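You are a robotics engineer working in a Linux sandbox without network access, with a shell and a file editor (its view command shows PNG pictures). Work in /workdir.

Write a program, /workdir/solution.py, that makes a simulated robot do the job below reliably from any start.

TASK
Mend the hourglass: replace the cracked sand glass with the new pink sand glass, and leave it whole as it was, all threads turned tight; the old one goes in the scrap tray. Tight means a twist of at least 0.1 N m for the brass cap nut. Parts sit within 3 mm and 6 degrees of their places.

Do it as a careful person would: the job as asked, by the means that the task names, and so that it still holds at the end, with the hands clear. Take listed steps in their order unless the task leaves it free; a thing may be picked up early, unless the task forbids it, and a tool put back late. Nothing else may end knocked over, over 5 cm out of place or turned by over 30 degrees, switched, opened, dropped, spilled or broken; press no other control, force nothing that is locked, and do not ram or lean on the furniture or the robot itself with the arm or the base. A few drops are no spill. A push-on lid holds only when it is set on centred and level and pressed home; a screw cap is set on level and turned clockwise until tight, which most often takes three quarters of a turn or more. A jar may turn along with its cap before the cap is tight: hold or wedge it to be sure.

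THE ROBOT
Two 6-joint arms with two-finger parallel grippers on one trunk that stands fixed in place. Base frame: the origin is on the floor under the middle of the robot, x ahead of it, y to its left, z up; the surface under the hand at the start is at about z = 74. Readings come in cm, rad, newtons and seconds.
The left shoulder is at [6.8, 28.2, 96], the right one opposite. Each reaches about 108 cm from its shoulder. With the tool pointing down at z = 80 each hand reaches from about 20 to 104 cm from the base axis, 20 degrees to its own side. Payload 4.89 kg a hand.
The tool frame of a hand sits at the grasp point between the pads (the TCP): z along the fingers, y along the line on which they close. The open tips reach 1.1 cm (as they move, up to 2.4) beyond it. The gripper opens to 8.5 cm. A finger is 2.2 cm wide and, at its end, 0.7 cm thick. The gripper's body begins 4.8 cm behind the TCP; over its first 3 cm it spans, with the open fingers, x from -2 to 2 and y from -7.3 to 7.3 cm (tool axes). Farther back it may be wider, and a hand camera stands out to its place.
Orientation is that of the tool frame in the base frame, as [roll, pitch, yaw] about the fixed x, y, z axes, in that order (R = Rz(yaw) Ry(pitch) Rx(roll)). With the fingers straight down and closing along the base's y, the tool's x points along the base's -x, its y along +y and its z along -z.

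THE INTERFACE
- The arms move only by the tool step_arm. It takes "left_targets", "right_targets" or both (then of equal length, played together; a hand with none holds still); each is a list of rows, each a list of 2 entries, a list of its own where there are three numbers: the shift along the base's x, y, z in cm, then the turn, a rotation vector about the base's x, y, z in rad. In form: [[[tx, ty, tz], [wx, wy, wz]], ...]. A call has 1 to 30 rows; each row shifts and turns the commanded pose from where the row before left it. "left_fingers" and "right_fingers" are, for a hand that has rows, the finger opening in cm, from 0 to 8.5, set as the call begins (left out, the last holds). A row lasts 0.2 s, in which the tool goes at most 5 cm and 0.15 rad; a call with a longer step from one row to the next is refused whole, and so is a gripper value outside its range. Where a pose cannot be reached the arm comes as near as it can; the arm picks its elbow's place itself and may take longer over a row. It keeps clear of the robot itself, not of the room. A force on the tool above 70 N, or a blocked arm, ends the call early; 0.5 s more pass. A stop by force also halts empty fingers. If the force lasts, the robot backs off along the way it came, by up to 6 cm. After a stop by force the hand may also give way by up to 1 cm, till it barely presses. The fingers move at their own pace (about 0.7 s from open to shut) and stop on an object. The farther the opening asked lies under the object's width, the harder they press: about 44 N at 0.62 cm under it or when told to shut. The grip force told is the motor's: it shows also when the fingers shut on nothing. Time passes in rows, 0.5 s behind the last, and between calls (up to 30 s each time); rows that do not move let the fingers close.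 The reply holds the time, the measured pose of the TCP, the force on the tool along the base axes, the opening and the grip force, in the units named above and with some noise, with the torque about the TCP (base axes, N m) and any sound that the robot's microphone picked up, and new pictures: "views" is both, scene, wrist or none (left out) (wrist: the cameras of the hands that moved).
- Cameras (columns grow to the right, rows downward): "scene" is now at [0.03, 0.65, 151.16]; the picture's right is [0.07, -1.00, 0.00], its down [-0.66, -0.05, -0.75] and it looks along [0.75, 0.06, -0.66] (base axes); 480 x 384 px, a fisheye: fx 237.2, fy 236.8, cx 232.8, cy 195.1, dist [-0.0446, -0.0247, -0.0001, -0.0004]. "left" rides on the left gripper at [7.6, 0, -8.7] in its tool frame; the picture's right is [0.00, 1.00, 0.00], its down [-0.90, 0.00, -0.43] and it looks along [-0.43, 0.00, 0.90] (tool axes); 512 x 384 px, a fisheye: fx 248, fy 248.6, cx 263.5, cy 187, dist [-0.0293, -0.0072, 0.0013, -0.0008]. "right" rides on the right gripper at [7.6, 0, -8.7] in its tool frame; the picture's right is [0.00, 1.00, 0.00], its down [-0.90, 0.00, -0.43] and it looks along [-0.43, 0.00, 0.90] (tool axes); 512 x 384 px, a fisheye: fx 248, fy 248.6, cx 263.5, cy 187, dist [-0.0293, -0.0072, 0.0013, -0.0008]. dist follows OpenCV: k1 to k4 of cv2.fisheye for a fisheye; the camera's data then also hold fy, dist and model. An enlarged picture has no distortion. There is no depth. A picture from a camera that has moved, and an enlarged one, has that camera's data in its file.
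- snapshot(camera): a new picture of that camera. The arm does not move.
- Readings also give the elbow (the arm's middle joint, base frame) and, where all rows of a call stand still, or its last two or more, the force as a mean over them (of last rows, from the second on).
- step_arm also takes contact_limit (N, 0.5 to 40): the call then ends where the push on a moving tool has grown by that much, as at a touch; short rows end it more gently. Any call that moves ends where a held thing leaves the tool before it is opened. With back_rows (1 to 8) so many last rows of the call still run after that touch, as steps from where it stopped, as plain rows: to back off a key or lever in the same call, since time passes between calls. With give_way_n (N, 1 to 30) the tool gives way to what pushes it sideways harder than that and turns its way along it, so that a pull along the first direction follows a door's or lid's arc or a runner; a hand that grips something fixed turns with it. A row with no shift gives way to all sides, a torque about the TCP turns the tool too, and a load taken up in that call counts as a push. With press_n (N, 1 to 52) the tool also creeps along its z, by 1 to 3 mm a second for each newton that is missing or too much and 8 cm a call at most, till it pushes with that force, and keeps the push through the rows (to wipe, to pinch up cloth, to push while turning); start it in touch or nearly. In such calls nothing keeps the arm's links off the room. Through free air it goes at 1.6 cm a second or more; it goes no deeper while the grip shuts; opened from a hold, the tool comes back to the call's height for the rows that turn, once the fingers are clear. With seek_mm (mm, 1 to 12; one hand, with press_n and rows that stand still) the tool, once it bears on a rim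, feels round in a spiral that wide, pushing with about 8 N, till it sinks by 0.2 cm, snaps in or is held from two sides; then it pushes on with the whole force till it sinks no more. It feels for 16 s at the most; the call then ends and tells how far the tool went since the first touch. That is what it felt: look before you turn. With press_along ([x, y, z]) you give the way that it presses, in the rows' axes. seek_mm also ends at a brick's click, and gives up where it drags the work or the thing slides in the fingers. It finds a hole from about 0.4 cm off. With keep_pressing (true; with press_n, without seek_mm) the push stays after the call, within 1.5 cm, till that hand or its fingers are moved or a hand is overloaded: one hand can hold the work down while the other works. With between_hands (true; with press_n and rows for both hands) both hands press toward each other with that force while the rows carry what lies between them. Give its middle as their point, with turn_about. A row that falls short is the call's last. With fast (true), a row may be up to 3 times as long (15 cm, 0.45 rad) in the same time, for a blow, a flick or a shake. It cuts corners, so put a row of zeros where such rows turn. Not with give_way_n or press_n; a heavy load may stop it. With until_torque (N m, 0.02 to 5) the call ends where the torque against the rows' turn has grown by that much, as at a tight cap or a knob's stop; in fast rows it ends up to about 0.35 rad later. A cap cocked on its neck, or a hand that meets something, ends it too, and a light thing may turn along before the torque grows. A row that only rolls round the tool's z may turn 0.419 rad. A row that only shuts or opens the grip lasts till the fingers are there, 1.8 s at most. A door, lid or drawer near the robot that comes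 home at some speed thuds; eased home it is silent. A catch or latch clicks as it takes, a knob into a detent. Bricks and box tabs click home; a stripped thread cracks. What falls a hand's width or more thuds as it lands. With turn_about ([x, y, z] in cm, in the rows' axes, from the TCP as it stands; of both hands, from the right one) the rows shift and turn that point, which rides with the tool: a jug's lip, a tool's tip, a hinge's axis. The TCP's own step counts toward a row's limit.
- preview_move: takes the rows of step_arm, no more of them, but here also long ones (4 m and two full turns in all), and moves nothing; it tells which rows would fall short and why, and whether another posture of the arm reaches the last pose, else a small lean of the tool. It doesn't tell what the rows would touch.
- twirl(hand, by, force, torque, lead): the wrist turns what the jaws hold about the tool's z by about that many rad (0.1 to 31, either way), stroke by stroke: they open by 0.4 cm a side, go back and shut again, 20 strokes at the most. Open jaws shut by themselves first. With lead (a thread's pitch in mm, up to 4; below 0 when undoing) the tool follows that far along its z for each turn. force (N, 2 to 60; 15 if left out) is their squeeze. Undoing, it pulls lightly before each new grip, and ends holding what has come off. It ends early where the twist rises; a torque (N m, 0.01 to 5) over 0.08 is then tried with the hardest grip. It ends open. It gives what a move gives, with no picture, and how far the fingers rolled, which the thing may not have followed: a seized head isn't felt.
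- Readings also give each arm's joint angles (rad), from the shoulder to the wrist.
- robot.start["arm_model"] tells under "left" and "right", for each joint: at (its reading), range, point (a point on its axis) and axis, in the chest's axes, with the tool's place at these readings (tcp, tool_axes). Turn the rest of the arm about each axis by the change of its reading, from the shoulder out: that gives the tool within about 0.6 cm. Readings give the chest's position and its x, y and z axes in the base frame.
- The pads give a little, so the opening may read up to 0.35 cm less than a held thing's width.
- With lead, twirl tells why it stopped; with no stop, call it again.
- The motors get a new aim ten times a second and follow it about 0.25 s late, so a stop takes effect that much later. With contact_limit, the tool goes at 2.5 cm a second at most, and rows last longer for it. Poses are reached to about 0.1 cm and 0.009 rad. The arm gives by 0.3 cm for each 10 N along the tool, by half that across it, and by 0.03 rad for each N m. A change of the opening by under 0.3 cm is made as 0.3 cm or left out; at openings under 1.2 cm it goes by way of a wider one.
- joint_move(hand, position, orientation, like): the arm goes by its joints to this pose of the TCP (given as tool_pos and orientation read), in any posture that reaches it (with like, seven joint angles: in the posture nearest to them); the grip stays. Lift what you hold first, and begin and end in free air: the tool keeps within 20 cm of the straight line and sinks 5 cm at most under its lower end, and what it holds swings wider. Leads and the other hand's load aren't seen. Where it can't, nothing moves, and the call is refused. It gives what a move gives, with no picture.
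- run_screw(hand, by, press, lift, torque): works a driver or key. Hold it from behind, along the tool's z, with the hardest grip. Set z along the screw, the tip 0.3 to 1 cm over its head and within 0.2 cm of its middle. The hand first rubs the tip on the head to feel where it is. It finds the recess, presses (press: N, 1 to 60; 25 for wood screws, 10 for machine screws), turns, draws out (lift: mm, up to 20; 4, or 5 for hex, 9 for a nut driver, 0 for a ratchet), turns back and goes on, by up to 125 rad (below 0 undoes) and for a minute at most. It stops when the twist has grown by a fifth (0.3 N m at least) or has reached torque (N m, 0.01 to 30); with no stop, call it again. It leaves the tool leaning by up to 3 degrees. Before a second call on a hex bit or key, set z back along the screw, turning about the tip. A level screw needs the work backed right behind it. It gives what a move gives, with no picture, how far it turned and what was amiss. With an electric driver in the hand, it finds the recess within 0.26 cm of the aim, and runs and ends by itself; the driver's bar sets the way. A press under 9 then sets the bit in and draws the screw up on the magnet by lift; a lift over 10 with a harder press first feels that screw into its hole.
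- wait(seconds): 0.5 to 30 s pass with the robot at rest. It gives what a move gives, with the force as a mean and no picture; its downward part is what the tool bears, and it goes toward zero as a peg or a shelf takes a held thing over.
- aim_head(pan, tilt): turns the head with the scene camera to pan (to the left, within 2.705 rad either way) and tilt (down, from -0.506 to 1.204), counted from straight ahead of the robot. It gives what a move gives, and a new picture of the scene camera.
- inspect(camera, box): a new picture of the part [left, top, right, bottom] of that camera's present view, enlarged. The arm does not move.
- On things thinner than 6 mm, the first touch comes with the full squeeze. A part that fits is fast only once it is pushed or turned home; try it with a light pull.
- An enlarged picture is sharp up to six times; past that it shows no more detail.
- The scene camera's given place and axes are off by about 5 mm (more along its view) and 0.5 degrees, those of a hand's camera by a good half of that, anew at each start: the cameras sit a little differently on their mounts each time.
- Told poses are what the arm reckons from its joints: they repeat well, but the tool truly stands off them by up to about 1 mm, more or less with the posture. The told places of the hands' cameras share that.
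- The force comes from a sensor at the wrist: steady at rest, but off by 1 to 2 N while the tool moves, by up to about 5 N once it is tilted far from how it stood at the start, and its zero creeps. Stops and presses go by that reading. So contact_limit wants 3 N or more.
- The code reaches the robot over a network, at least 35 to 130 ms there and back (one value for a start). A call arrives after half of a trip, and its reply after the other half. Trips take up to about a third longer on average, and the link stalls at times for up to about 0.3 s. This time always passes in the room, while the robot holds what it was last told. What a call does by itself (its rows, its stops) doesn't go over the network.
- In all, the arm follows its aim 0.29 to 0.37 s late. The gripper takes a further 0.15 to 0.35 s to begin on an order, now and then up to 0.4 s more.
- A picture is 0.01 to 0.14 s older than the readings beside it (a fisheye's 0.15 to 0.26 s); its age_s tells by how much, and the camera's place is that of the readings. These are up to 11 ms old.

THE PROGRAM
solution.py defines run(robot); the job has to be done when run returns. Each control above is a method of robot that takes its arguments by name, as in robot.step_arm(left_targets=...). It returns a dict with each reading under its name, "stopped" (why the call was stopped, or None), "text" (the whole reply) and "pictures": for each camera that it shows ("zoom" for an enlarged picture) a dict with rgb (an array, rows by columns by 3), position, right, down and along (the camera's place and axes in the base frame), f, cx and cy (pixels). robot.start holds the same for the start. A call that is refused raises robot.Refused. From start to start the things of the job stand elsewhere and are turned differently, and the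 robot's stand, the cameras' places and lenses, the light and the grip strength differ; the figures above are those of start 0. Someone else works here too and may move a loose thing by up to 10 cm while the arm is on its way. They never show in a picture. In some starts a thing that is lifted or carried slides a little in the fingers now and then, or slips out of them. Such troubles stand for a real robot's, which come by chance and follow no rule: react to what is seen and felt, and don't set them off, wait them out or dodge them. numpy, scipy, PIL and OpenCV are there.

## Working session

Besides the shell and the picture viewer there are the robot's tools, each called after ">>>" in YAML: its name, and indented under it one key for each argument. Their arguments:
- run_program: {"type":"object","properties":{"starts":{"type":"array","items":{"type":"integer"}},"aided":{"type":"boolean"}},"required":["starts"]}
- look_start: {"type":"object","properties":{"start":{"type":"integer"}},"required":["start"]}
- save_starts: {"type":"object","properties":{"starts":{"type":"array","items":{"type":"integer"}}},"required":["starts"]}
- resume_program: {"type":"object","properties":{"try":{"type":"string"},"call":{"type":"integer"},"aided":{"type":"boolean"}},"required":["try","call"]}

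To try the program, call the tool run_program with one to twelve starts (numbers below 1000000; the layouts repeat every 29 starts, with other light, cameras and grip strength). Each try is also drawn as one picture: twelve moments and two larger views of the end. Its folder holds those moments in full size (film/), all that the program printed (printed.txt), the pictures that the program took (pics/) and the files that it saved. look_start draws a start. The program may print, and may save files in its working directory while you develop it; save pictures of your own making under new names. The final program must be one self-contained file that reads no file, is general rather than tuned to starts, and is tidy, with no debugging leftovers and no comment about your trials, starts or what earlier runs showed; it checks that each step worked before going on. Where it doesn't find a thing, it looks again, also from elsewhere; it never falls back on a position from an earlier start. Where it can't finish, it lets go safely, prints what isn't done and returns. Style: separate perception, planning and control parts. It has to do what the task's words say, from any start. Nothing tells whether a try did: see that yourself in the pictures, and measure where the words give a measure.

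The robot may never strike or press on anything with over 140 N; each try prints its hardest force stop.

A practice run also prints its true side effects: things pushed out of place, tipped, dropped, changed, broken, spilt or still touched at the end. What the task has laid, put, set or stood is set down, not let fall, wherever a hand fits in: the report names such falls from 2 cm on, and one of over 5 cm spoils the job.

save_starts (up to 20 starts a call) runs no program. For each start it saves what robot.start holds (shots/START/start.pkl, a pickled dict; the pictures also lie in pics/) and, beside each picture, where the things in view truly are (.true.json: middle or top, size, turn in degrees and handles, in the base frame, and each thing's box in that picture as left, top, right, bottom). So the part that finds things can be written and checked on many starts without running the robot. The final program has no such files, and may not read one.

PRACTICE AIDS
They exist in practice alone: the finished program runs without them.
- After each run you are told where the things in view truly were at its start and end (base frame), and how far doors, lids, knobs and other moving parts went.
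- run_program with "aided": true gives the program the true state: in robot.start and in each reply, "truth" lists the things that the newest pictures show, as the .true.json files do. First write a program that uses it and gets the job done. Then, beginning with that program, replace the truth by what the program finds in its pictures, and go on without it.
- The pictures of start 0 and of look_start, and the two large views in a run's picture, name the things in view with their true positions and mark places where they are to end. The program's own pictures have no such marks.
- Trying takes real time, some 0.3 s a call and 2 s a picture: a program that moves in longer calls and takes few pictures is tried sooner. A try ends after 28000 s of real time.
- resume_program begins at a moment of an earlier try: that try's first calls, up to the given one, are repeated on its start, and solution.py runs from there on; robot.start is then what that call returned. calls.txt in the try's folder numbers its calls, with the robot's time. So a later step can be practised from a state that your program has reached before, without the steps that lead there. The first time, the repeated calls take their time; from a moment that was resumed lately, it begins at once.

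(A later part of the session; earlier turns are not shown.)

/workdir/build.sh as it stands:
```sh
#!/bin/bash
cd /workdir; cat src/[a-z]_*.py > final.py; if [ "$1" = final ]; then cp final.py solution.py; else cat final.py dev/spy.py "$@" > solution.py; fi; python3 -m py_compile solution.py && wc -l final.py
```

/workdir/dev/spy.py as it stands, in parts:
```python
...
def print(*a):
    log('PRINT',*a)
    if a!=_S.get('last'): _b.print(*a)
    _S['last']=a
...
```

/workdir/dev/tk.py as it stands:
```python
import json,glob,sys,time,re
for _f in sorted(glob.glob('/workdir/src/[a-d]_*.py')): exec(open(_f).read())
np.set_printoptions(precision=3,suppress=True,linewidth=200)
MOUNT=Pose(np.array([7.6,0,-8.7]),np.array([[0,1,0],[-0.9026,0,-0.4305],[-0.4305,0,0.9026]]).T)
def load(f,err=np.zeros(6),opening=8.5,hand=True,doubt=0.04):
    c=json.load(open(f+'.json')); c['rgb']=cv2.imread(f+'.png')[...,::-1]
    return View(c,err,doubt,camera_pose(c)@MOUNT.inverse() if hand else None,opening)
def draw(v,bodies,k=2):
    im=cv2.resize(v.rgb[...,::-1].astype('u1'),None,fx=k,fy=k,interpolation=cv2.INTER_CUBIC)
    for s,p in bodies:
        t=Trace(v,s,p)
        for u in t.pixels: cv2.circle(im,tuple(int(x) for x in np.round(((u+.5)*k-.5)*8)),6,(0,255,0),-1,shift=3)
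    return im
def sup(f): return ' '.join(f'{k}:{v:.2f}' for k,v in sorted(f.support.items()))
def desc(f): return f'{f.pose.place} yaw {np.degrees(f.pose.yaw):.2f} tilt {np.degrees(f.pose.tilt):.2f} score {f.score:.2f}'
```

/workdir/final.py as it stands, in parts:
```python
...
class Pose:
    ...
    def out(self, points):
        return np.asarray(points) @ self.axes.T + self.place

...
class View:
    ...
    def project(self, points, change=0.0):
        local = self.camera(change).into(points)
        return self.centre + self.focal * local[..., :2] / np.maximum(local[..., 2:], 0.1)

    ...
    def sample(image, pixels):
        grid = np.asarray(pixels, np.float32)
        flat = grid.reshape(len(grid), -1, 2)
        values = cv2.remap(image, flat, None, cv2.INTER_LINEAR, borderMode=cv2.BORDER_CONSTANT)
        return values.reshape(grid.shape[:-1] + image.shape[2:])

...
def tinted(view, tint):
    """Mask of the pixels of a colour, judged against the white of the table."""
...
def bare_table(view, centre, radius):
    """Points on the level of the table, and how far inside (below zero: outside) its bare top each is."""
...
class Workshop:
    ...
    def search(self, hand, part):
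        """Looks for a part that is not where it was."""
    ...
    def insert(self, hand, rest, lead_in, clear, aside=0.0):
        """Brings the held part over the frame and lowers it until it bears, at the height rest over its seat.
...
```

>>> run_program:
  starts: [164,165,166,167,168,169,170,171,172,173,174,175]

```text
start 164: the program ran to its end; ended at 1441 s after 867 calls; force stops 0; side effects: none; picture: runs/057_start164/film.png
truly, at the start (base frame, cm): hourglass frame middle [82.3, 5.9, 83.2], turned -94.0 degrees; pink sand glass middle [89.1, 18.5, 81.2], turned -94.0 degrees; hourglass end plate middle [82.3, 5.9, 90.7], turned -94.0 degrees; brass cap nut middle [87.0, 5.6, 91.9], turned -94.0 degrees; brass cap nut middle [80.2, 10.1, 91.9], turned -94.0 degrees; brass cap nut middle [79.7, 2.0, 91.9], turned -94.0 degrees; cracked sand glass middle [82.3, 5.9, 83.0], turned -94.0 degrees; scrap tray top [84.0, -14.3, 75.1], turned -94.0 degrees; scrap tray middle [84.0, -14.3, 76.2], turned -94.0 degrees
truly, at the end (base frame, cm): hourglass frame middle [82.3, 5.9, 83.2], turned -94.0 degrees; pink sand glass middle [82.3, 6.0, 83.0], turned -141.0 degrees; hourglass end plate middle [82.4, 6.0, 90.7], turned -94.0 degrees; brass cap nut middle [87.0, 5.7, 91.9], turned 158.0 degrees; brass cap nut middle [80.2, 10.2, 91.9], turned 153.0 degrees; brass cap nut middle [79.7, 2.0, 91.9], turned 162.0 degrees; cracked sand glass middle [82.2, -14.8, 81.6], turned -130.0 degrees; scrap tray top [84.0, -14.3, 75.1], turned -94.0 degrees
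The hourglass is mended.

start 165: the program ran to its end; ended at 1390 s after 872 calls; force stops 0; side effects: none; picture: runs/057_start165/film.png
truly, at the start (base frame, cm): hourglass frame middle [80.5, 6.0, 83.2], turned -90.0 degrees; pink sand glass middle [86.5, 19.0, 81.2], turned -90.0 degrees; hourglass end plate middle [80.5, 6.0, 90.7], turned -90.0 degrees; brass cap nut middle [85.2, 6.0, 91.9], turned -90.0 degrees; brass cap nut middle [78.2, 10.0, 91.9], turned -90.0 degrees; cracked sand glass middle [80.5, 6.0, 83.0], turned -90.0 degrees; scrap tray top [83.5, -14.0, 75.1], turned -90.0 degrees
truly, at the end (base frame, cm): hourglass frame middle [80.6, 6.0, 83.2], turned -90.0 degrees; pink sand glass middle [80.6, 6.0, 83.0], turned -135.0 degrees; hourglass end plate middle [80.7, 6.1, 90.7], turned -91.0 degrees; brass cap nut middle [85.3, 5.9, 91.9], turned 156.0 degrees; brass cap nut middle [78.3, 10.1, 91.9], turned 151.0 degrees; brass cap nut middle [78.2, 1.9, 91.9], turned 156.0 degrees; cracked sand glass middle [82.1, -14.6, 81.6], turned -130.0 degrees; scrap tray top [83.5, -14.0, 75.1], turned -90.0 degrees
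The hourglass is mended.

start 166: the program ran to its end; ended at 1651 s after 1014 calls; force stops 0; side effects: none; picture: runs/057_start166/film.png
truly, at the start (base frame, cm): hourglass frame middle [86.7, 10.0, 83.2], turned -90.0 degrees; pink sand glass middle [92.7, 23.1, 81.2], turned -90.0 degrees; hourglass end plate middle [86.7, 10.0, 90.7], turned -90.0 degrees; brass cap nut middle [91.4, 10.1, 91.9], turned -90.0 degrees; brass cap nut middle [84.4, 14.1, 91.9], turned -90.0 degrees; cracked sand glass middle [86.7, 10.0, 83.0], turned -90.0 degrees; scrap tray top [89.8, -9.9, 75.1], turned -90.0 degrees
truly, at the end (base frame, cm): hourglass frame middle [86.7, 9.9, 83.2], turned -89.0 degrees; pink sand glass middle [86.7, 9.9, 83.0], turned -138.0 degrees; hourglass end plate middle [86.7, 9.9, 90.7], turned -89.0 degrees; brass cap nut middle [91.4, 10.0, 91.9], turned 146.0 degrees; brass cap nut middle [84.3, 14.0, 91.9], turned 131.0 degrees; brass cap nut middle [84.4, 5.8, 91.9], turned -109.0 degrees; cracked sand glass middle [88.3, -10.7, 81.6], turned -128.0 degrees; scrap tray top [89.8, -9.9, 75.1], turned -90.0 degrees
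Trouble in 'screw nut 3 tight': the cap nut has left the fingers.
Trouble in 'screw nut 3 tight': the cap nut has left the fingers.
The hourglass is mended.

start 167: the program ran to its end; ended at 1406 s after 862 calls; force stops 0; side effects: none; picture: runs/057_start167/film.png
truly, at the start (base frame, cm): hourglass frame middle [82.4, 9.7, 83.2], turned -89.0 degrees; pink sand glass middle [88.2, 22.8, 81.2], turned -89.0 degrees; hourglass end plate middle [82.3, 9.7, 90.7], turned -89.0 degrees; brass cap nut middle [87.1, 9.8, 91.9], turned -89.0 degrees; brass cap nut middle [80.1, 5.6, 91.9], turned -89.0 degrees; cracked sand glass middle [82.4, 9.7, 83.0], turned -89.0 degrees; scrap tray top [85.6, -10.2, 75.1], turned -89.0 degrees
truly, at the end (base frame, cm): hourglass frame middle [82.4, 9.7, 83.2], turned -89.0 degrees; pink sand glass middle [82.4, 9.7, 83.0], turned -135.0 degrees; hourglass end plate middle [82.4, 9.7, 90.7], turned -89.0 degrees; brass cap nut middle [87.1, 9.8, 91.9], turned 146.0 degrees; brass cap nut middle [80.0, 13.7, 91.9], turned 146.0 degrees; brass cap nut middle [80.2, 5.6, 91.9], turned 162.0 degrees; cracked sand glass middle [84.0, -10.9, 81.6], turned -127.0 degrees; scrap tray top [85.6, -10.2, 75.1], turned -89.0 degrees
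The hourglass is mended.

start 168: the program ran to its end; ended at 1723 s after 1097 calls; force stops 0; side effects: none; picture: runs/057_start168/film.png
truly, at the start (base frame, cm): hourglass frame middle [87.1, 10.2, 83.2], turned -92.0 degrees; pink sand glass middle [93.6, 23.0, 81.2], turned -92.0 degrees; hourglass end plate middle [87.1, 10.2, 90.7], turned -92.0 degrees; brass cap nut middle [91.8, 10.0, 91.9], turned -92.0 degrees; brass cap nut middle [84.9, 14.4, 91.9], turned -92.0 degrees; brass cap nut middle [84.6, 6.3, 91.9], turned -92.0 degrees; cracked sand glass middle [87.1, 10.2, 83.0], turned -92.0 degrees; scrap tray top [89.3, -9.9, 75.1], turned -92.0 degrees
truly, at the end (base frame, cm): hourglass frame middle [86.9, 10.2, 83.2], turned -93.0 degrees; pink sand glass middle [86.9, 10.2, 83.0], turned -143.0 degrees; hourglass end plate middle [87.0, 10.2, 90.7], turned -93.0 degrees; brass cap nut middle [91.6, 9.9, 91.9], turned 109.0 degrees; brass cap nut middle [84.7, 14.4, 91.9], turned 143.0 degrees; brass cap nut middle [84.3, 6.2, 91.9], turned 174.0 degrees; cracked sand glass middle [87.9, -10.5, 81.6], turned -129.0 degrees; scrap tray top [89.5, -9.9, 75.1], turned -92.0 degrees
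The hourglass is mended.

start 169: the program ran to its end; ended at 1446 s after 857 calls; force stops 0; side effects: none; picture: runs/057_start169/film.png
truly, at the start (base frame, cm): hourglass frame middle [80.5, 1.0, 83.2], turned -90.0 degrees; pink sand glass middle [86.5, 14.0, 81.2], turned -90.0 degrees; hourglass end plate middle [80.5, 1.0, 90.7], turned -90.0 degrees; brass cap nut middle [85.2, 1.0, 91.9], turned -90.0 degrees; brass cap nut middle [78.2, 5.0, 91.9], turned -90.0 degrees; cracked sand glass middle [80.5, 1.0, 83.0], turned -90.0 degrees; scrap tray top [83.5, -19.0, 75.1], turned -90.0 degrees
truly, at the end (base frame, cm): hourglass frame middle [80.8, 0.9, 83.2], turned -90.0 degrees; pink sand glass middle [80.8, 0.9, 83.0], turned -130.0 degrees; hourglass end plate middle [80.8, 0.9, 90.7], turned -89.0 degrees; brass cap nut middle [85.5, 1.0, 91.9], turned 141.0 degrees; brass cap nut middle [78.4, 5.0, 91.9], turned 142.0 degrees; brass cap nut middle [78.5, -3.2, 91.9], turned 149.0 degrees; cracked sand glass middle [81.9, -19.6, 81.6], turned -137.0 degrees; scrap tray top [83.5, -19.0, 75.1], turned -90.0 degrees
The hourglass is mended.

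start 170: the program ran to its end; ended at 1824 s after 1062 calls; force stops 0; side effects: none; picture: runs/057_start170/film.png
truly, at the start (base frame, cm): hourglass frame middle [81.7, 6.1, 83.2], turned -89.0 degrees; pink sand glass middle [87.6, 19.2, 81.2], turned -89.0 degrees; hourglass end plate middle [81.7, 6.1, 90.7], turned -89.0 degrees; brass cap nut middle [79.4, 2.0, 91.9], turned -89.0 degrees; cracked sand glass middle [81.7, 6.1, 83.0], turned -89.0 degrees; scrap tray top [85.0, -13.8, 75.1], turned -89.0 degrees
truly, at the end (base frame, cm): hourglass frame middle [81.8, 6.1, 83.2], turned -89.0 degrees; pink sand glass middle [81.8, 6.0, 83.0], turned -175.0 degrees; hourglass end plate middle [81.9, 6.0, 90.7], turned -89.0 degrees; brass cap nut middle [86.5, 6.1, 91.9], turned 140.0 degrees; brass cap nut middle [79.5, 10.1, 91.9], turned 139.0 degrees; brass cap nut middle [79.5, 2.0, 91.9], turned 151.0 degrees; cracked sand glass middle [83.4, -14.5, 81.6], turned -129.0 degrees; scrap tray top [85.0, -13.8, 75.1], turned -89.0 degrees
Trouble in 'put the pink glass in': the pink glass has slid in the fingers.
Trouble in 'put the pink glass in': the pink glass has left the fingers.
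Trouble in 'put the pink glass in': the pink glass cannot be made out in the fingers.
Trouble in 'screw nut 2 tight': the cap nut has left the fingers.
The hourglass is mended.

start 171: the program ran to its end; ended at 1410 s after 859 calls; force stops 0; side effects: none; picture: runs/057_start171/film.png
truly, at the start (base frame, cm): hourglass frame middle [86.9, 15.2, 83.2], turned -91.0 degrees; pink sand glass middle [93.2, 28.1, 81.2], turned -91.0 degrees; hourglass end plate middle [86.9, 15.2, 90.7], turned -91.0 degrees; brass cap nut middle [84.7, 19.3, 91.9], turned -91.0 degrees; brass cap nut middle [84.5, 11.2, 91.9], turned -91.0 degrees; cracked sand glass middle [86.9, 15.2, 83.0], turned -91.0 degrees; scrap tray top [89.5, -4.9, 75.1], turned -91.0 degrees
truly, at the end (base frame, cm): hourglass frame middle [87.1, 15.2, 83.2], turned -92.0 degrees; pink sand glass middle [87.0, 15.3, 83.0], turned -143.0 degrees; hourglass end plate middle [87.1, 15.3, 90.7], turned -92.0 degrees; brass cap nut middle [91.8, 15.0, 91.9], turned 153.0 degrees; brass cap nut middle [84.8, 19.3, 91.9], turned 159.0 degrees; brass cap nut middle [84.6, 11.2, 91.9], turned 173.0 degrees; cracked sand glass middle [87.7, -5.5, 81.6], turned -125.0 degrees; scrap tray top [89.5, -4.9, 75.1], turned -91.0 degrees
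The hourglass is mended.

start 172: the program ran to its end; ended at 1506 s after 873 calls; force stops 0; side effects: none; picture: runs/057_start172/film.png
truly, at the start (base frame, cm): hourglass frame middle [80.5, 6.0, 83.2], turned -90.0 degrees; pink sand glass middle [86.5, 19.0, 81.2], turned -90.0 degrees; hourglass end plate middle [80.5, 6.0, 90.7], turned -90.0 degrees; brass cap nut middle [85.2, 6.0, 91.9], turned -90.0 degrees; brass cap nut middle [78.2, 10.0, 91.9], turned -90.0 degrees; cracked sand glass middle [80.5, 6.0, 83.0], turned -90.0 degrees; scrap tray top [83.5, -14.0, 75.1], turned -90.0 degrees
truly, at the end (base frame, cm): hourglass frame middle [80.6, 5.9, 83.2], turned -90.0 degrees; pink sand glass middle [80.6, 5.9, 83.0], turned -134.0 degrees; hourglass end plate middle [80.6, 6.0, 90.7], turned -90.0 degrees; brass cap nut middle [85.3, 5.8, 91.9], turned 142.0 degrees; brass cap nut middle [78.3, 10.0, 91.9], turned 164.0 degrees; brass cap nut middle [78.2, 1.8, 91.9], turned -180.0 degrees; cracked sand glass middle [81.9, -14.6, 81.6], turned -130.0 degrees; scrap tray top [83.5, -14.0, 75.1], turned -90.0 degrees
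The hourglass is mended.

start 173: the program ran to its end; ended at 1588 s after 874 calls; force stops 0; side effects: none; picture: runs/057_start173/film.png
truly, at the start (base frame, cm): hourglass frame middle [81.6, -7.0, 83.2], turned -91.0 degrees; pink sand glass middle [88.0, 5.8, 81.2], turned -91.0 degrees; hourglass end plate middle [81.6, -7.0, 90.7], turned -91.0 degrees; brass cap nut middle [86.3, -7.1, 91.9], turned -91.0 degrees; brass cap nut middle [79.4, -2.9, 91.9], turned -91.0 degrees; cracked sand glass middle [81.6, -7.0, 83.0], turned -91.0 degrees; scrap tray top [84.2, -27.1, 75.1], turned -91.0 degrees
truly, at the end (base frame, cm): hourglass frame middle [81.7, -7.2, 83.2], turned -92.0 degrees; pink sand glass middle [81.6, -7.1, 83.0], turned -130.0 degrees; hourglass end plate middle [81.7, -7.1, 90.7], turned -92.0 degrees; brass cap nut middle [86.4, -7.3, 91.9], turned 167.0 degrees; brass cap nut middle [79.4, -3.0, 91.9], turned 163.0 degrees; brass cap nut middle [79.2, -11.2, 91.9], turned 156.0 degrees; cracked sand glass middle [82.4, -27.7, 81.6], turned -137.0 degrees; scrap tray top [84.2, -27.1, 75.1], turned -91.0 degrees
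The hourglass is mended.

start 174: the program ran to its end; ended at 1515 s after 851 calls; force stops 0; side effects: none; picture: runs/057_start174/film.png
truly, at the start (base frame, cm): hourglass frame middle [82.2, 6.3, 83.2], turned -92.0 degrees; pink sand glass middle [88.6, 19.1, 81.2], turned -92.0 degrees; hourglass end plate middle [82.1, 6.3, 90.7], turned -92.0 degrees; brass cap nut middle [86.8, 6.2, 91.9], turned -92.0 degrees; brass cap nut middle [79.9, 10.5, 91.9], turned -92.0 degrees; brass cap nut middle [79.7, 2.4, 91.9], turned -92.0 degrees; cracked sand glass middle [82.2, 6.3, 83.0], turned -92.0 degrees; scrap tray top [84.4, -13.8, 75.1], turned -92.0 degrees
truly, at the end (base frame, cm): hourglass frame middle [82.3, 6.2, 83.2], turned -92.0 degrees; pink sand glass middle [82.4, 6.2, 83.0], turned -138.0 degrees; hourglass end plate middle [82.3, 6.2, 90.7], turned -92.0 degrees; brass cap nut middle [87.0, 6.1, 91.9], turned 146.0 degrees; brass cap nut middle [80.1, 10.4, 91.9], turned 144.0 degrees; brass cap nut middle [79.8, 2.3, 91.9], turned 153.0 degrees; cracked sand glass middle [82.9, -14.3, 81.6], turned -129.0 degrees; scrap tray top [84.4, -13.8, 75.1], turned -92.0 degrees
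Trouble in 'put the end plate on': the fingers missed the end plate.
The hourglass is mended.

start 175: the program ran to its end; ended at 1378 s after 864 calls; force stops 0; side effects: none; picture: runs/057_start175/film.png
truly, at the start (base frame, cm): hourglass frame middle [86.6, 10.3, 83.2], turned -89.0 degrees; pink sand glass middle [92.3, 23.5, 81.2], turned -89.0 degrees; hourglass end plate middle [86.6, 10.3, 90.7], turned -89.0 degrees; brass cap nut middle [91.3, 10.5, 91.9], turned -89.0 degrees; brass cap nut middle [84.1, 14.4, 91.9], turned -89.0 degrees; brass cap nut middle [84.3, 6.2, 91.9], turned -89.0 degrees; cracked sand glass middle [86.6, 10.3, 83.0], turned -89.0 degrees; scrap tray top [90.0, -9.6, 75.1], turned -89.0 degrees
truly, at the end (base frame, cm): hourglass frame middle [86.5, 10.4, 83.2], turned -90.0 degrees; pink sand glass middle [86.5, 10.4, 83.0], turned -137.0 degrees; hourglass end plate middle [86.6, 10.4, 90.7], turned -90.0 degrees; brass cap nut middle [91.2, 10.4, 91.9], turned 154.0 degrees; brass cap nut middle [84.2, 14.4, 91.9], turned 158.0 degrees; brass cap nut middle [84.2, 6.3, 91.9], turned 165.0 degrees; cracked sand glass middle [88.6, -10.2, 81.6], turned -129.0 degrees; scrap tray top [90.0, -9.6, 75.1], turned -89.0 degrees
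The hourglass is mended.
```

```bash
cd /workdir && ls runs/057_start166; head -c 600 runs/057_start166/calls.txt; echo; grep -n "until_torque" runs/057_start166/calls.txt | cut -c1-260 | tail -32; cat runs/057_start166/printed.txt | tail
```

```text
calls.txt
film
film.png
pics
printed.txt
solution.py
1 1.5 s step_arm
2 3.3 s step_arm
3 4.4 s aim_head
4 5.5 s wait
5 5.5 s inspect
6 13.2 s preview_move
7 16.3 s step_arm
8 23.2 s step_arm
9 26.0 s step_arm
10 30.1 s step_arm
11 31.6 s step_arm
12 31.7 s preview_move
13 31.7 s preview_move
14 33.5 s step_arm
15 33.5 s preview_move
16 35.2 s step_arm
17 36.3 s wait
18 36.4 s inspect
19 53.8 s step_arm
20 54.9 s wait
21 55.0 s inspect
22 57.9 s step_arm
23 59.0 s wait
24 59.0 s inspect
25 61.1 s step_arm
26 62.1 s wait
27 62.2 s inspect
28 62.3 s preview_move
29 63.6 s step_arm
30 64.7 s wait
31 64.8 s inspect
32 94.8 s preview_move
33 94.9 s pr
Trouble in 'screw nut 3 tight': the cap nut has left the fingers.
Trouble in 'screw nut 3 tight': the cap nut has left the fingers.
The hourglass is mended.
```

```bash
cd /workdir && for r in $(grep -l "cap nut has left" runs/05[35]_*/log.txt runs/04[0-9]_*/log.txt 2>/dev/null); do echo $r $(grep -c "PRINT.*cap nut has left" $r) $(grep "PRINT.*cap nut has left" $r | head -1 | cut -c1-50); grep "^   T " $r | grep -o "frame \[[^|]*|.*" | tail -1 | grep -o "\(frame\|nut\) \[[^]]*\] [-0-9.]*" | tr '\n' ';'; echo; done
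```

```text
runs/053_start140/log.txt 1 PRINT Trouble in 'take nut 1 off': the cap nut has
frame [80.3, 0.8, 83.2] -90.0;nut [85.0, 0.8, 91.9] -147.0;nut [77.9, 4.9, 91.9] 168.0;nut [77.9, -3.2, 91.9] 163.0;
runs/055_start158/log.txt 1 PRINT Trouble in 'let go safely': the cap nut has
frame [72.8, 37.7, 84.2] -41.0;nut [73.9, 39.8, 93.8] -164.0;nut [63.3, 36.9, 75.0] -116.0;
runs/041_start106/log.txt 1 PRINT Trouble in 'screw nut 3 tight': the cap nut

runs/042_start107/log.txt 1 PRINT Trouble in 'screw nut 3 tight': the cap nut

runs/043_start107/log.txt 0
frame [62.2, 7.0, 82.5] -76.0;nut [66.8, 8.2, 91.2] 160.0;nut [60.0, 11.8, 91.2] -107.0;nut [55.5, 8.8, 75.0] 172.0;
runs/045_start107/log.txt 1 PRINT Trouble in 'drop 8': the cap nut has left th
frame [62.3, 6.0, 84.1] -70.0;nut [66.7, 7.7, 92.8] 166.0;nut [45.1, 11.4, 1.0] 48.0;nut [61.5, 1.4, 92.8] -85.0;
runs/046_start12/log.txt 0
frame [62.7, 0.3, 82.5] -65.0;nut [67.0, 2.2, 91.2] 165.0;nut [58.9, 3.0, 91.2] 164.0;nut [63.2, 2.5, 92.1] -143.0;
runs/047_start12/log.txt 0
frame [82.6, -1.6, 83.2] -88.0;nut [87.3, -1.4, 92.0] -52.0;nut [-29.0, 87.2, 1.0] -44.0;nut [80.4, -5.7, 91.9] -23.0;
runs/048_start114/log.txt 1 PRINT Trouble in 'take nut 1 off': the cap nut has
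```

```bash
cd /workdir && python3 - <<'E'
import re,numpy as np
L=open('runs/053_start140/log.txt').read().split('\n')
step=None; out={}
for i,l in enumerate(L):
    if l.startswith('== STEP'): step=l[8:25]
    if step and step.startswith('screw nut'):
        if 'TWIST' in l: out.setdefault(step,[]).append('tw'+'%.2f'%float(l.split()[2]))
        if l.startswith('   T '):
            f=re.search(r'frame \[[^]]*\] (\S+)',l); 
            p=[m for m in re.findall(r' p=\[([^]]*)\]','\n'.join(L[max(0,i-12):i]))]
            if not p or not f: continue
            p=np.array(eval(p[-1])); n=[(np.linalg.norm((np.array(eval(a))-p)[:2]),eval(a)[2],float(b)) for a,b in re.findall(r'nut \[([^]]*)\] (\S+)',l)]
            if n and min(n)[0]<1: out.setdefault(step,[]).append('%.1f/%d'%(min(n)[1],(min(n)[2]-float(f.group(1))+180)%360-180))
for k,v in out.items(): print(k,' '.join(v))
E
```

```text
screw nut 1 tight 75.0/-10 76.7/-10 95.2/-36 95.2/-36 95.2/-36 91.8/174 91.7/-147 91.6/-108 91.5/-70 91.4/-31 91.3/8 91.2/47 91.2/-34 tw0.08 91.2/-38 tw0.22 91.2/-57 91.2/-57
screw nut 2 tight 75.0/-59 76.6/-59 95.3/-78 95.3/-78 91.8/136 91.7/175 91.6/-145 91.5/-105 91.4/-63 91.3/-22 91.2/17 91.2/-80 tw0.08 91.2/-89 tw0.22 91.2/-102 91.2/-102
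screw nut 3 tight 75.0/-71 76.6/-71 95.2/-84 95.2/-84 95.2/-84 91.8/124 91.7/162 91.6/-158 91.5/-114 91.4/-73 91.3/-33 91.2/8 91.2/-86 tw0.08 91.2/-95 tw0.22 91.2/-106 91.2/-106
```

View /workdir/runs/057_start166/film.png

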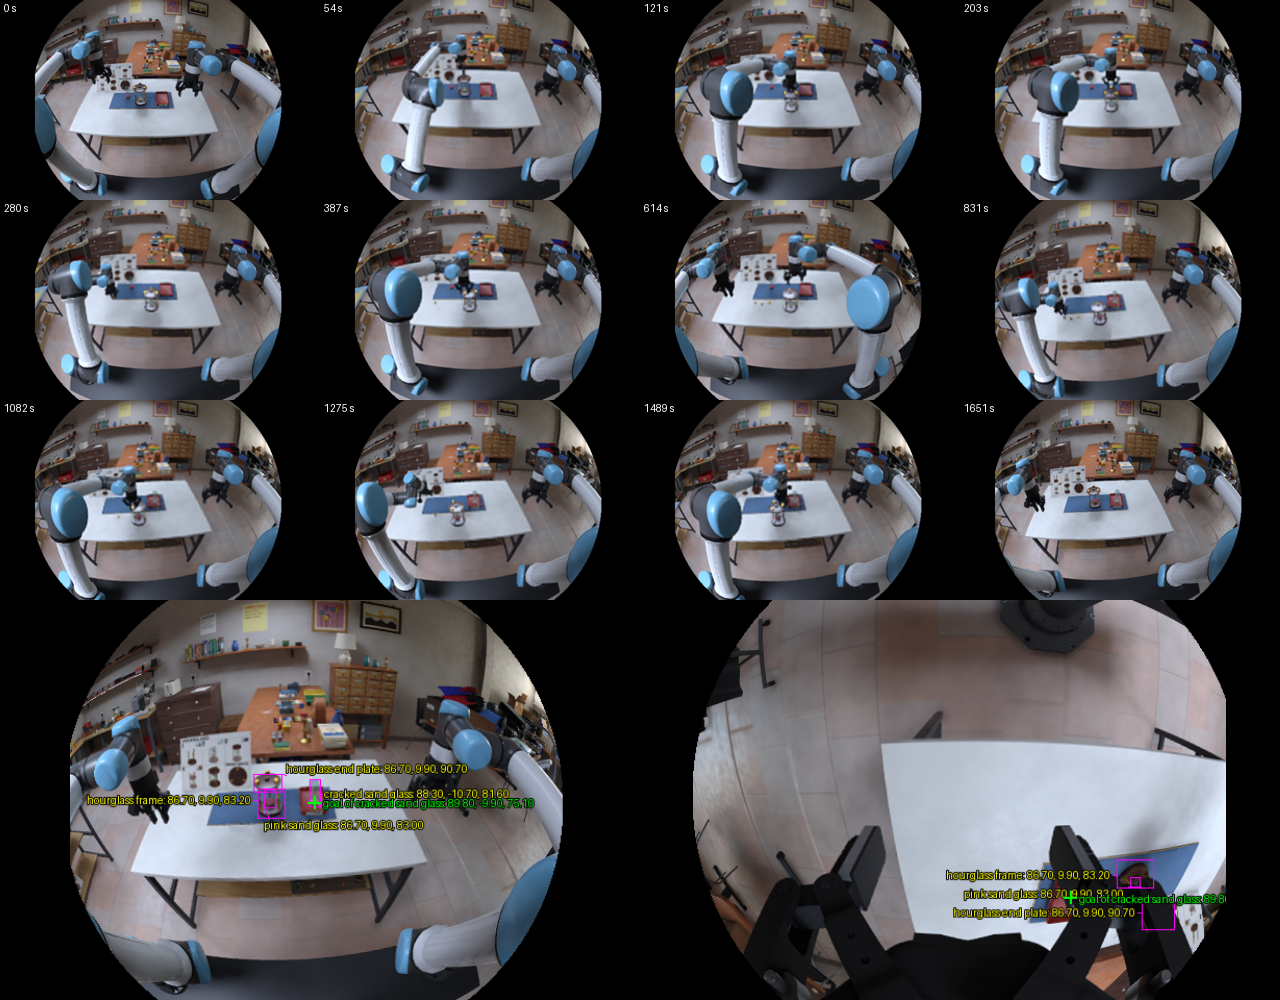

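```bash
cd /workdir && ./build.sh && cmp final.py final_057.py
```

```text
1906 final.py
```

>>> run_program:
  starts: [176,177,178,179,180,181,182,183,184,185,186,187]
  aided: true

```text
start 176: the program ran to its end; ended at 1458 s after 859 calls; force stops 0; side effects: none; picture: runs/058_start176/film.png
truly, at the start (base frame, cm): hourglass frame middle [82.4, -3.0, 83.2], turned -93.0 degrees; pink sand glass middle [89.0, 9.7, 81.2], turned -93.0 degrees; hourglass end plate middle [82.4, -3.0, 90.7], turned -93.0 degrees; brass cap nut middle [80.2, 1.2, 91.9], turned -93.0 degrees; cracked sand glass middle [82.4, -3.0, 83.0], turned -93.0 degrees; scrap tray top [84.3, -23.1, 75.1], turned -93.0 degrees
truly, at the end (base frame, cm): hourglass frame middle [82.5, -3.3, 83.2], turned -93.0 degrees; pink sand glass middle [82.5, -3.2, 83.0], turned -134.0 degrees; hourglass end plate middle [82.6, -3.2, 90.7], turned -94.0 degrees; brass cap nut middle [87.2, -3.6, 91.9], turned 157.0 degrees; brass cap nut middle [80.4, 0.9, 91.9], turned 167.0 degrees; brass cap nut middle [80.0, -7.2, 91.9], turned 180.0 degrees; cracked sand glass middle [83.0, -23.7, 81.6], turned -138.0 degrees; scrap tray top [84.3, -23.1, 75.1], turned -93.0 degrees
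The hourglass is mended.

start 177: the program ran to its end; ended at 1502 s after 890 calls; force stops 0; side effects: none; picture: runs/058_start177/film.png
truly, at the start (base frame, cm): hourglass frame middle [86.8, 8.9, 83.2], turned -88.0 degrees; pink sand glass middle [92.5, 22.0, 81.2], turned -88.0 degrees; hourglass end plate middle [86.8, 8.9, 90.7], turned -88.0 degrees; brass cap nut middle [91.5, 9.0, 91.9], turned -88.0 degrees; brass cap nut middle [84.4, 12.9, 91.9], turned -88.0 degrees; brass cap nut middle [84.6, 4.7, 91.9], turned -88.0 degrees; cracked sand glass middle [86.8, 8.9, 83.0], turned -88.0 degrees; scrap tray top [90.4, -11.0, 75.1], turned -88.0 degrees
truly, at the end (base frame, cm): hourglass frame middle [86.9, 8.9, 83.2], turned -89.0 degrees; pink sand glass middle [86.9, 8.9, 83.0], turned -135.0 degrees; hourglass end plate middle [87.0, 8.9, 90.7], turned -89.0 degrees; brass cap nut middle [91.6, 8.9, 91.9], turned 155.0 degrees; brass cap nut middle [84.5, 12.9, 91.9], turned 170.0 degrees; brass cap nut middle [84.6, 4.8, 91.9], turned 175.0 degrees; cracked sand glass middle [88.9, -11.6, 81.6], turned -130.0 degrees; scrap tray top [90.4, -11.0, 75.1], turned -88.0 degrees
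The hourglass is mended.

start 178: the program ran to its end; ended at 1447 s after 896 calls; force stops 0; side effects: none; picture: runs/058_start178/film.png
truly, at the start (base frame, cm): hourglass frame middle [87.1, 6.9, 83.2], turned -91.0 degrees; pink sand glass middle [93.2, 19.8, 81.2], turned -91.0 degrees; hourglass end plate middle [87.1, 6.9, 90.7], turned -91.0 degrees; brass cap nut middle [91.8, 6.8, 91.9], turned -91.0 degrees; brass cap nut middle [84.8, 11.0, 91.9], turned -91.0 degrees; brass cap nut middle [84.7, 2.9, 91.9], turned -91.0 degrees; cracked sand glass middle [87.1, 6.9, 83.0], turned -91.0 degrees; scrap tray top [89.9, -13.1, 75.1], turned -91.0 degrees
truly, at the end (base frame, cm): hourglass frame middle [87.2, 6.9, 83.2], turned -90.0 degrees; pink sand glass middle [87.1, 6.9, 83.0], turned -136.0 degrees; hourglass end plate middle [87.1, 6.8, 90.7], turned -90.0 degrees; brass cap nut middle [91.9, 6.9, 91.9], turned 144.0 degrees; brass cap nut middle [84.8, 10.9, 91.9], turned 144.0 degrees; brass cap nut middle [84.8, 2.8, 91.9], turned 162.0 degrees; cracked sand glass middle [88.1, -13.7, 81.6], turned -131.0 degrees; scrap tray top [89.8, -13.1, 75.1], turned -91.0 degrees
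The hourglass is mended.

start 179: the program ran to its end; ended at 1509 s after 937 calls; force stops 0; side effects: none; picture: runs/058_start179/film.png
truly, at the start (base frame, cm): hourglass frame middle [81.5, 6.7, 83.2], turned -90.0 degrees; pink sand glass middle [87.4, 19.7, 81.2], turned -90.0 degrees; hourglass end plate middle [81.5, 6.7, 90.7], turned -90.0 degrees; brass cap nut middle [86.2, 6.7, 91.9], turned -90.0 degrees; brass cap nut middle [79.1, 10.7, 91.9], turned -90.0 degrees; brass cap nut middle [79.2, 2.6, 91.9], turned -90.0 degrees; cracked sand glass middle [81.5, 6.7, 83.0], turned -90.0 degrees; scrap tray top [84.6, -13.3, 75.1], turned -90.0 degrees
truly, at the end (base frame, cm): hourglass frame middle [81.6, 6.6, 83.2], turned -89.0 degrees; pink sand glass middle [81.6, 6.7, 83.0], turned -134.0 degrees; hourglass end plate middle [81.6, 6.6, 90.7], turned -89.0 degrees; brass cap nut middle [86.3, 6.7, 91.9], turned 169.0 degrees; brass cap nut middle [79.2, 10.7, 91.9], turned 162.0 degrees; brass cap nut middle [79.3, 2.5, 91.9], turned 168.0 degrees; cracked sand glass middle [83.0, -13.8, 81.6], turned -130.0 degrees; scrap tray top [84.6, -13.3, 75.1], turned -90.0 degrees
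The hourglass is mended.

start 180: the program ran to its end; ended at 1553 s after 912 calls; force stops 0; side effects: none; picture: runs/058_start180/film.png
truly, at the start (base frame, cm): hourglass frame middle [81.2, 9.8, 83.2], turned -89.0 degrees; pink sand glass middle [87.1, 22.8, 81.2], turned -89.0 degrees; hourglass end plate middle [81.2, 9.8, 90.7], turned -89.0 degrees; brass cap nut middle [85.9, 9.8, 91.9], turned -89.0 degrees; brass cap nut middle [78.8, 13.8, 91.9], turned -89.0 degrees; brass cap nut middle [78.9, 5.7, 91.9], turned -89.0 degrees; cracked sand glass middle [81.2, 9.8, 83.0], turned -89.0 degrees; scrap tray top [84.5, -10.2, 75.1], turned -89.0 degrees
truly, at the end (base frame, cm): hourglass frame middle [81.5, 9.7, 83.2], turned -90.0 degrees; pink sand glass middle [81.5, 9.6, 83.0], turned -135.0 degrees; hourglass end plate middle [81.4, 9.7, 90.7], turned -90.0 degrees; brass cap nut middle [86.2, 9.7, 91.9], turned 147.0 degrees; brass cap nut middle [79.1, 13.7, 91.9], turned 149.0 degrees; brass cap nut middle [79.2, 5.6, 91.9], turned 155.0 degrees; cracked sand glass middle [83.0, -10.9, 81.6], turned -128.0 degrees; scrap tray top [84.5, -10.2, 75.1], turned -89.0 degrees
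Trouble in 'screw nut 2 tight': the cap nut has left the fingers.
The hourglass is mended.

start 181: the program ran to its end; ended at 6 s after 5 calls; force stops 0; side effects: none; picture: runs/058_start181/film.png
truly, at the start (base frame, cm): hourglass frame middle [81.5, -0.4, 83.2], turned -89.0 degrees; pink sand glass middle [87.2, 12.7, 81.2], turned -89.0 degrees; hourglass end plate middle [81.5, -0.4, 90.7], turned -89.0 degrees; brass cap nut middle [86.2, -0.3, 91.9], turned -89.0 degrees; brass cap nut middle [79.1, 3.6, 91.9], turned -89.0 degrees; brass cap nut middle [79.2, -4.6, 91.9], turned -89.0 degrees; cracked sand glass middle [81.5, -0.4, 83.0], turned -89.0 degrees; scrap tray top [84.9, -20.4, 75.1], turned -89.0 degrees
truly, at the end (base frame, cm): hourglass frame middle [81.5, -0.4, 83.2], turned -89.0 degrees; pink sand glass middle [87.2, 12.7, 81.2], turned -89.0 degrees; hourglass end plate middle [81.5, -0.4, 90.7], turned -89.0 degrees; brass cap nut middle [86.2, -0.3, 91.9], turned -89.0 degrees; brass cap nut middle [79.1, 3.6, 91.9], turned -89.0 degrees; brass cap nut middle [79.2, -4.6, 91.9], turned -89.0 degrees; cracked sand glass middle [81.5, -0.4, 83.0], turned -89.0 degrees; scrap tray top [84.9, -20.4, 75.1], turned -89.0 degrees
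Trouble in 'choose a place to work': there is no free spot on the table.
Not done: choose a place to work, bring the hourglass near, check the left camera, take nut 1 off, take nut 2 off, take nut 3 off, check the right camera, take the end plate off, put the cracked glass in the tray, put the pink glass in, put the end plate on, screw nut 1 tight, screw nut 2 tight, screw nut 3 tight, put the hourglass back, clear the hands.

start 182: the program ran to its end; ended at 1688 s after 925 calls; force stops 0; side effects: none; picture: runs/058_start182/film.png
truly, at the start (base frame, cm): hourglass frame middle [82.0, 13.8, 83.2], turned -88.0 degrees; pink sand glass middle [87.5, 27.0, 81.2], turned -88.0 degrees; hourglass end plate middle [82.0, 13.8, 90.7], turned -88.0 degrees; brass cap nut middle [86.7, 14.0, 91.9], turned -88.0 degrees; brass cap nut middle [79.5, 17.8, 91.9], turned -88.0 degrees; brass cap nut middle [79.8, 9.7, 91.9], turned -88.0 degrees; cracked sand glass middle [82.0, 13.8, 83.0], turned -88.0 degrees; scrap tray top [85.6, -6.1, 75.1], turned -88.0 degrees
truly, at the end (base frame, cm): hourglass frame middle [81.9, 13.6, 83.2], turned -88.0 degrees; pink sand glass middle [81.9, 13.6, 83.0], turned -135.0 degrees; hourglass end plate middle [81.9, 13.7, 90.7], turned -88.0 degrees; brass cap nut middle [86.6, 13.7, 91.9], turned 156.0 degrees; brass cap nut middle [79.4, 17.6, 91.9], turned 158.0 degrees; brass cap nut middle [79.7, 9.4, 91.9], turned 168.0 degrees; cracked sand glass middle [84.1, -6.7, 81.6], turned -126.0 degrees; scrap tray top [85.6, -6.1, 75.1], turned -88.0 degrees
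Trouble in 'put the hourglass back': the hourglass has left the fingers.
The hourglass is mended.

start 183: the program ran to its end; ended at 1480 s after 846 calls; force stops 0; side effects: none; picture: runs/058_start183/film.png
truly, at the start (base frame, cm): hourglass frame middle [82.4, 6.7, 83.2], turned -91.0 degrees; pink sand glass middle [88.6, 19.6, 81.2], turned -91.0 degrees; hourglass end plate middle [82.4, 6.7, 90.7], turned -91.0 degrees; brass cap nut middle [87.1, 6.7, 91.9], turned -91.0 degrees; brass cap nut middle [80.1, 10.8, 91.9], turned -91.0 degrees; cracked sand glass middle [82.4, 6.7, 83.0], turned -91.0 degrees; scrap tray top [85.1, -13.3, 75.1], turned -91.0 degrees
truly, at the end (base frame, cm): hourglass frame middle [82.6, 6.7, 83.2], turned -93.0 degrees; pink sand glass middle [82.6, 6.8, 83.0], turned -138.0 degrees; hourglass end plate middle [82.7, 6.8, 90.7], turned -93.0 degrees; brass cap nut middle [87.3, 6.5, 91.9], turned 164.0 degrees; brass cap nut middle [80.4, 10.9, 91.9], turned 159.0 degrees; brass cap nut middle [80.1, 2.8, 91.9], turned 167.0 degrees; cracked sand glass middle [83.7, -14.0, 81.6], turned -131.0 degrees; scrap tray top [85.1, -13.3, 75.1], turned -91.0 degrees
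The hourglass is mended.

start 184: the program ran to its end; ended at 1447 s after 863 calls; force stops 0; side effects: none; picture: runs/058_start184/film.png
truly, at the start (base frame, cm): hourglass frame middle [86.5, 10.4, 83.2], turned -91.0 degrees; pink sand glass middle [92.8, 23.3, 81.2], turned -91.0 degrees; hourglass end plate middle [86.5, 10.4, 90.7], turned -91.0 degrees; brass cap nut middle [91.2, 10.3, 91.9], turned -91.0 degrees; brass cap nut middle [84.3, 14.6, 91.9], turned -91.0 degrees; cracked sand glass middle [86.5, 10.4, 83.0], turned -91.0 degrees; scrap tray top [89.0, -9.6, 75.1], turned -91.0 degrees
truly, at the end (base frame, cm): hourglass frame middle [86.6, 10.3, 83.2], turned -92.0 degrees; pink sand glass middle [86.6, 10.3, 83.0], turned -140.0 degrees; hourglass end plate middle [86.7, 10.3, 90.7], turned -91.0 degrees; brass cap nut middle [91.3, 10.1, 91.9], turned 144.0 degrees; brass cap nut middle [84.4, 14.4, 91.9], turned 147.0 degrees; brass cap nut middle [84.2, 6.3, 91.9], turned 155.0 degrees; cracked sand glass middle [87.4, -10.2, 81.6], turned -128.0 degrees; scrap tray top [89.0, -9.6, 75.1], turned -91.0 degrees
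The hourglass is mended.

start 185: the program ran to its end; ended at 1433 s after 838 calls; force stops 0; side effects: none; picture: runs/058_start185/film.png
truly, at the start (base frame, cm): hourglass frame middle [81.3, -2.9, 83.2], turned -92.0 degrees; pink sand glass middle [87.6, 10.0, 81.2], turned -92.0 degrees; hourglass end plate middle [81.2, -2.9, 90.7], turned -92.0 degrees; brass cap nut middle [86.0, -3.0, 91.9], turned -92.0 degrees; brass cap nut middle [79.0, 1.3, 91.9], turned -92.0 degrees; brass cap nut middle [78.8, -6.9, 91.9], turned -92.0 degrees; cracked sand glass middle [81.3, -2.9, 83.0], turned -92.0 degrees; scrap tray top [83.7, -22.9, 75.1], turned -92.0 degrees
truly, at the end (base frame, cm): hourglass frame middle [81.2, -2.8, 83.2], turned -92.0 degrees; pink sand glass middle [81.2, -2.8, 83.0], turned -132.0 degrees; hourglass end plate middle [81.2, -2.8, 90.7], turned -92.0 degrees; brass cap nut middle [85.9, -2.9, 91.9], turned 145.0 degrees; brass cap nut middle [79.0, 1.3, 91.9], turned 147.0 degrees; brass cap nut middle [78.8, -6.8, 91.9], turned 153.0 degrees; cracked sand glass middle [82.1, -23.6, 81.6], turned -136.0 degrees; scrap tray top [83.7, -22.9, 75.1], turned -92.0 degrees
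The hourglass is mended.

start 186: the program ran to its end; ended at 1462 s after 874 calls; force stops 0; side effects: none; picture: runs/058_start186/film.png
truly, at the start (base frame, cm): hourglass frame middle [82.5, -1.7, 83.2], turned -88.0 degrees; pink sand glass middle [87.9, 11.6, 81.2], turned -88.0 degrees; hourglass end plate middle [82.5, -1.7, 90.7], turned -88.0 degrees; brass cap nut middle [87.2, -1.5, 91.9], turned -88.0 degrees; brass cap nut middle [80.0, 2.3, 91.9], turned -88.0 degrees; brass cap nut middle [80.3, -5.8, 91.9], turned -88.0 degrees; cracked sand glass middle [82.5, -1.7, 83.0], turned -88.0 degrees; scrap tray top [86.3, -21.5, 75.1], turned -88.0 degrees
truly, at the end (base frame, cm): hourglass frame middle [82.5, -1.7, 83.2], turned -88.0 degrees; pink sand glass middle [82.6, -1.7, 83.0], turned -125.0 degrees; hourglass end plate middle [82.6, -1.6, 90.7], turned -89.0 degrees; brass cap nut middle [87.2, -1.5, 91.9], turned 153.0 degrees; brass cap nut middle [80.1, 2.3, 91.9], turned 165.0 degrees; brass cap nut middle [80.3, -5.8, 91.9], turned 175.0 degrees; cracked sand glass middle [84.7, -22.3, 81.6], turned -135.0 degrees; scrap tray top [86.3, -21.5, 75.1], turned -88.0 degrees
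The hourglass is mended.

start 187: the program ran to its end; ended at 1409 s after 841 calls; force stops 0; side effects: none; picture: runs/058_start187/film.png
truly, at the start (base frame, cm): hourglass frame middle [80.7, 5.6, 83.2], turned -90.0 degrees; pink sand glass middle [86.7, 18.6, 81.2], turned -90.0 degrees; hourglass end plate middle [80.7, 5.6, 90.7], turned -90.0 degrees; brass cap nut middle [85.4, 5.6, 91.9], turned -90.0 degrees; brass cap nut middle [78.3, 9.7, 91.9], turned -90.0 degrees; brass cap nut middle [78.3, 1.5, 91.9], turned -90.0 degrees; cracked sand glass middle [80.7, 5.6, 83.0], turned -90.0 degrees; scrap tray top [83.7, -14.4, 75.1], turned -90.0 degrees
truly, at the end (base frame, cm): hourglass frame middle [80.7, 5.5, 83.2], turned -90.0 degrees; pink sand glass middle [80.7, 5.6, 83.0], turned -134.0 degrees; hourglass end plate middle [80.7, 5.6, 90.7], turned -90.0 degrees; brass cap nut middle [85.4, 5.5, 91.9], turned 167.0 degrees; brass cap nut middle [78.4, 9.6, 91.9], turned 161.0 degrees; brass cap nut middle [78.3, 1.5, 91.9], turned 166.0 degrees; cracked sand glass middle [82.0, -14.9, 81.6], turned -130.0 degrees; scrap tray top [83.7, -14.4, 75.1], turned -90.0 degrees
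The hourglass is mended.
```

```bash
cd /workdir && cp final_057.py solution.py
```

```text
(no output)
```

```bash
cd /workdir && grep -v FIT runs/058_start181/log.txt | head -12 | cut -c1-200; grep FIT runs/058_start181/log.txt | cut -c1-150; cat > /tmp/t2.py <<'E'
import sys; sys.path.insert(0,'/workdir/dev')
from tk import *
f=glob.glob(f'runs/058_start181/pics/*_zoom.png')[0][:-4]
v=load(f,hand=False,doubt=0.8)
m=tinted(v,'table'); a=v.rgb[...,::-1].astype('u1'); im=a.copy(); im[m]=(0,255,0)
pts,b=bare_table(v,np.array([76,0,74.]),42); print(b.max())
g=cv2.cvtColor(np.clip(128+b.reshape(168,168)*10,0,255).astype('u1'),cv2.COLOR_GRAY2BGR)
cv2.imwrite('/tmp/a.png',np.hstack([cv2.resize(x,(500,500)) for x in (a,im,g)]))
rgb = cv2.GaussianBlur(v.rgb, (0, 0), 1.0) + 1
high, low = rgb.max(axis=2), rgb.min(axis=2)
pale = (high - low < 0.2 * high) & (high > 100) & (high < 252)
print(pale.mean(), np.median(rgb[pale],axis=0), v.sample(rgb,v.project(np.array([[62,y,74.] for y in (-20,0,20)]))))
E
python3 /tmp/t2.py
```

```text
== STEP find the things 0
[1] survey.go l t=1.7 p=[45.95, 38.02, 109.97] tilt=[ 2. -4.] q6=-0.244 F=[0.0, -0.4, -0.4] Mz=0.01 w=8.53 g=0.0  
[2] survey.go r t=3.4 p=[46.0, -38.04, 110.02] tilt=[2. 7.] q6=-0.246 F=[0.1, 0.4, 0.4] Mz=0.0 w=8.53 g=0.1  
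[5] survey.look.enlarge ZOOM {'camera': 'scene', 'box': [138, 114, 330, 305]}
   T frame [81.5, -0.4, 83.2] -89.0 0 | pink [87.2, 12.7, 81.2] -89.0 0 | plate [81.5, -0.4, 90.7] -89.0 0 | nut [86.2, -0.3, 91.9] -89.0 0 | nut [79.1, 3.6, 91.9] -89.0 0 | nut [79.2, -4.6, 91.9] -89
STATE 1 choose a place to work call 5
== STEP choose a place to work 3.4
TB free_spot < choose_work_place < st
PRINT Trouble in 'choose a place to work': there is no free spot on the table.
== STEP choose a place to work 3.4
TB free_spot < choose_work_place < st
PRINT Trouble in 'choose a place to work': there is no free spot on the table.
   FIT base [81.48  0.15 75.16] yaw 0.9 tilt 0.0 d=[-0.92  0.15  0.46] s=0.68 err= w=0.0 base:0.59 knob:0.59 nut0:0.52 nut1:0.69 nut2:0.67 plate:0.89 
   FIT base [103.97  -0.14  74.95] yaw -21.6 tilt 0.0 d=[ 0.45 -0.14  0.25] s=0.22 err= w=0.0 base:0.20 knob:0.20 nut0:0.25 nut1:0.38 nut2:0.17 plate:
   FIT base [81.    0.14 75.52] yaw 0.8 tilt 0.0 d=[1.16 0.14 0.82] s=0.68 err= w=0.0 base:0.65 knob:0.58 nut0:0.51 nut1:0.68 nut2:0.68 plate:0.90 pos
   FIT glass [ 83.92 -15.62  75.12] yaw -0.0 tilt 0.0 d=[ 0.46 -0.58  0.42] s=0.15 err= w=0.0 glass:0.12 sand:0.21
   FIT glass [88.08 13.48 74.7 ] yaw 0.0 tilt 0.0 d=[ 0.08 -0.02 -0.  ] s=0.64 err= w=0.0 glass:0.52 sand:0.87
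   FIT glass [ 83.68 -26.53  74.69] yaw 0.0 tilt 0.0 d=[ 0.12  0.05 -0.01] s=0.13 err= w=0.0 glass:0.07 sand:0.24
9.0
0.5621527777777777 [190.066 176.734 178.786] [[231.136 235.843 250.08 ]
 [221.005 223.692 236.61 ]
 [232.706 235.293 249.359]]
```

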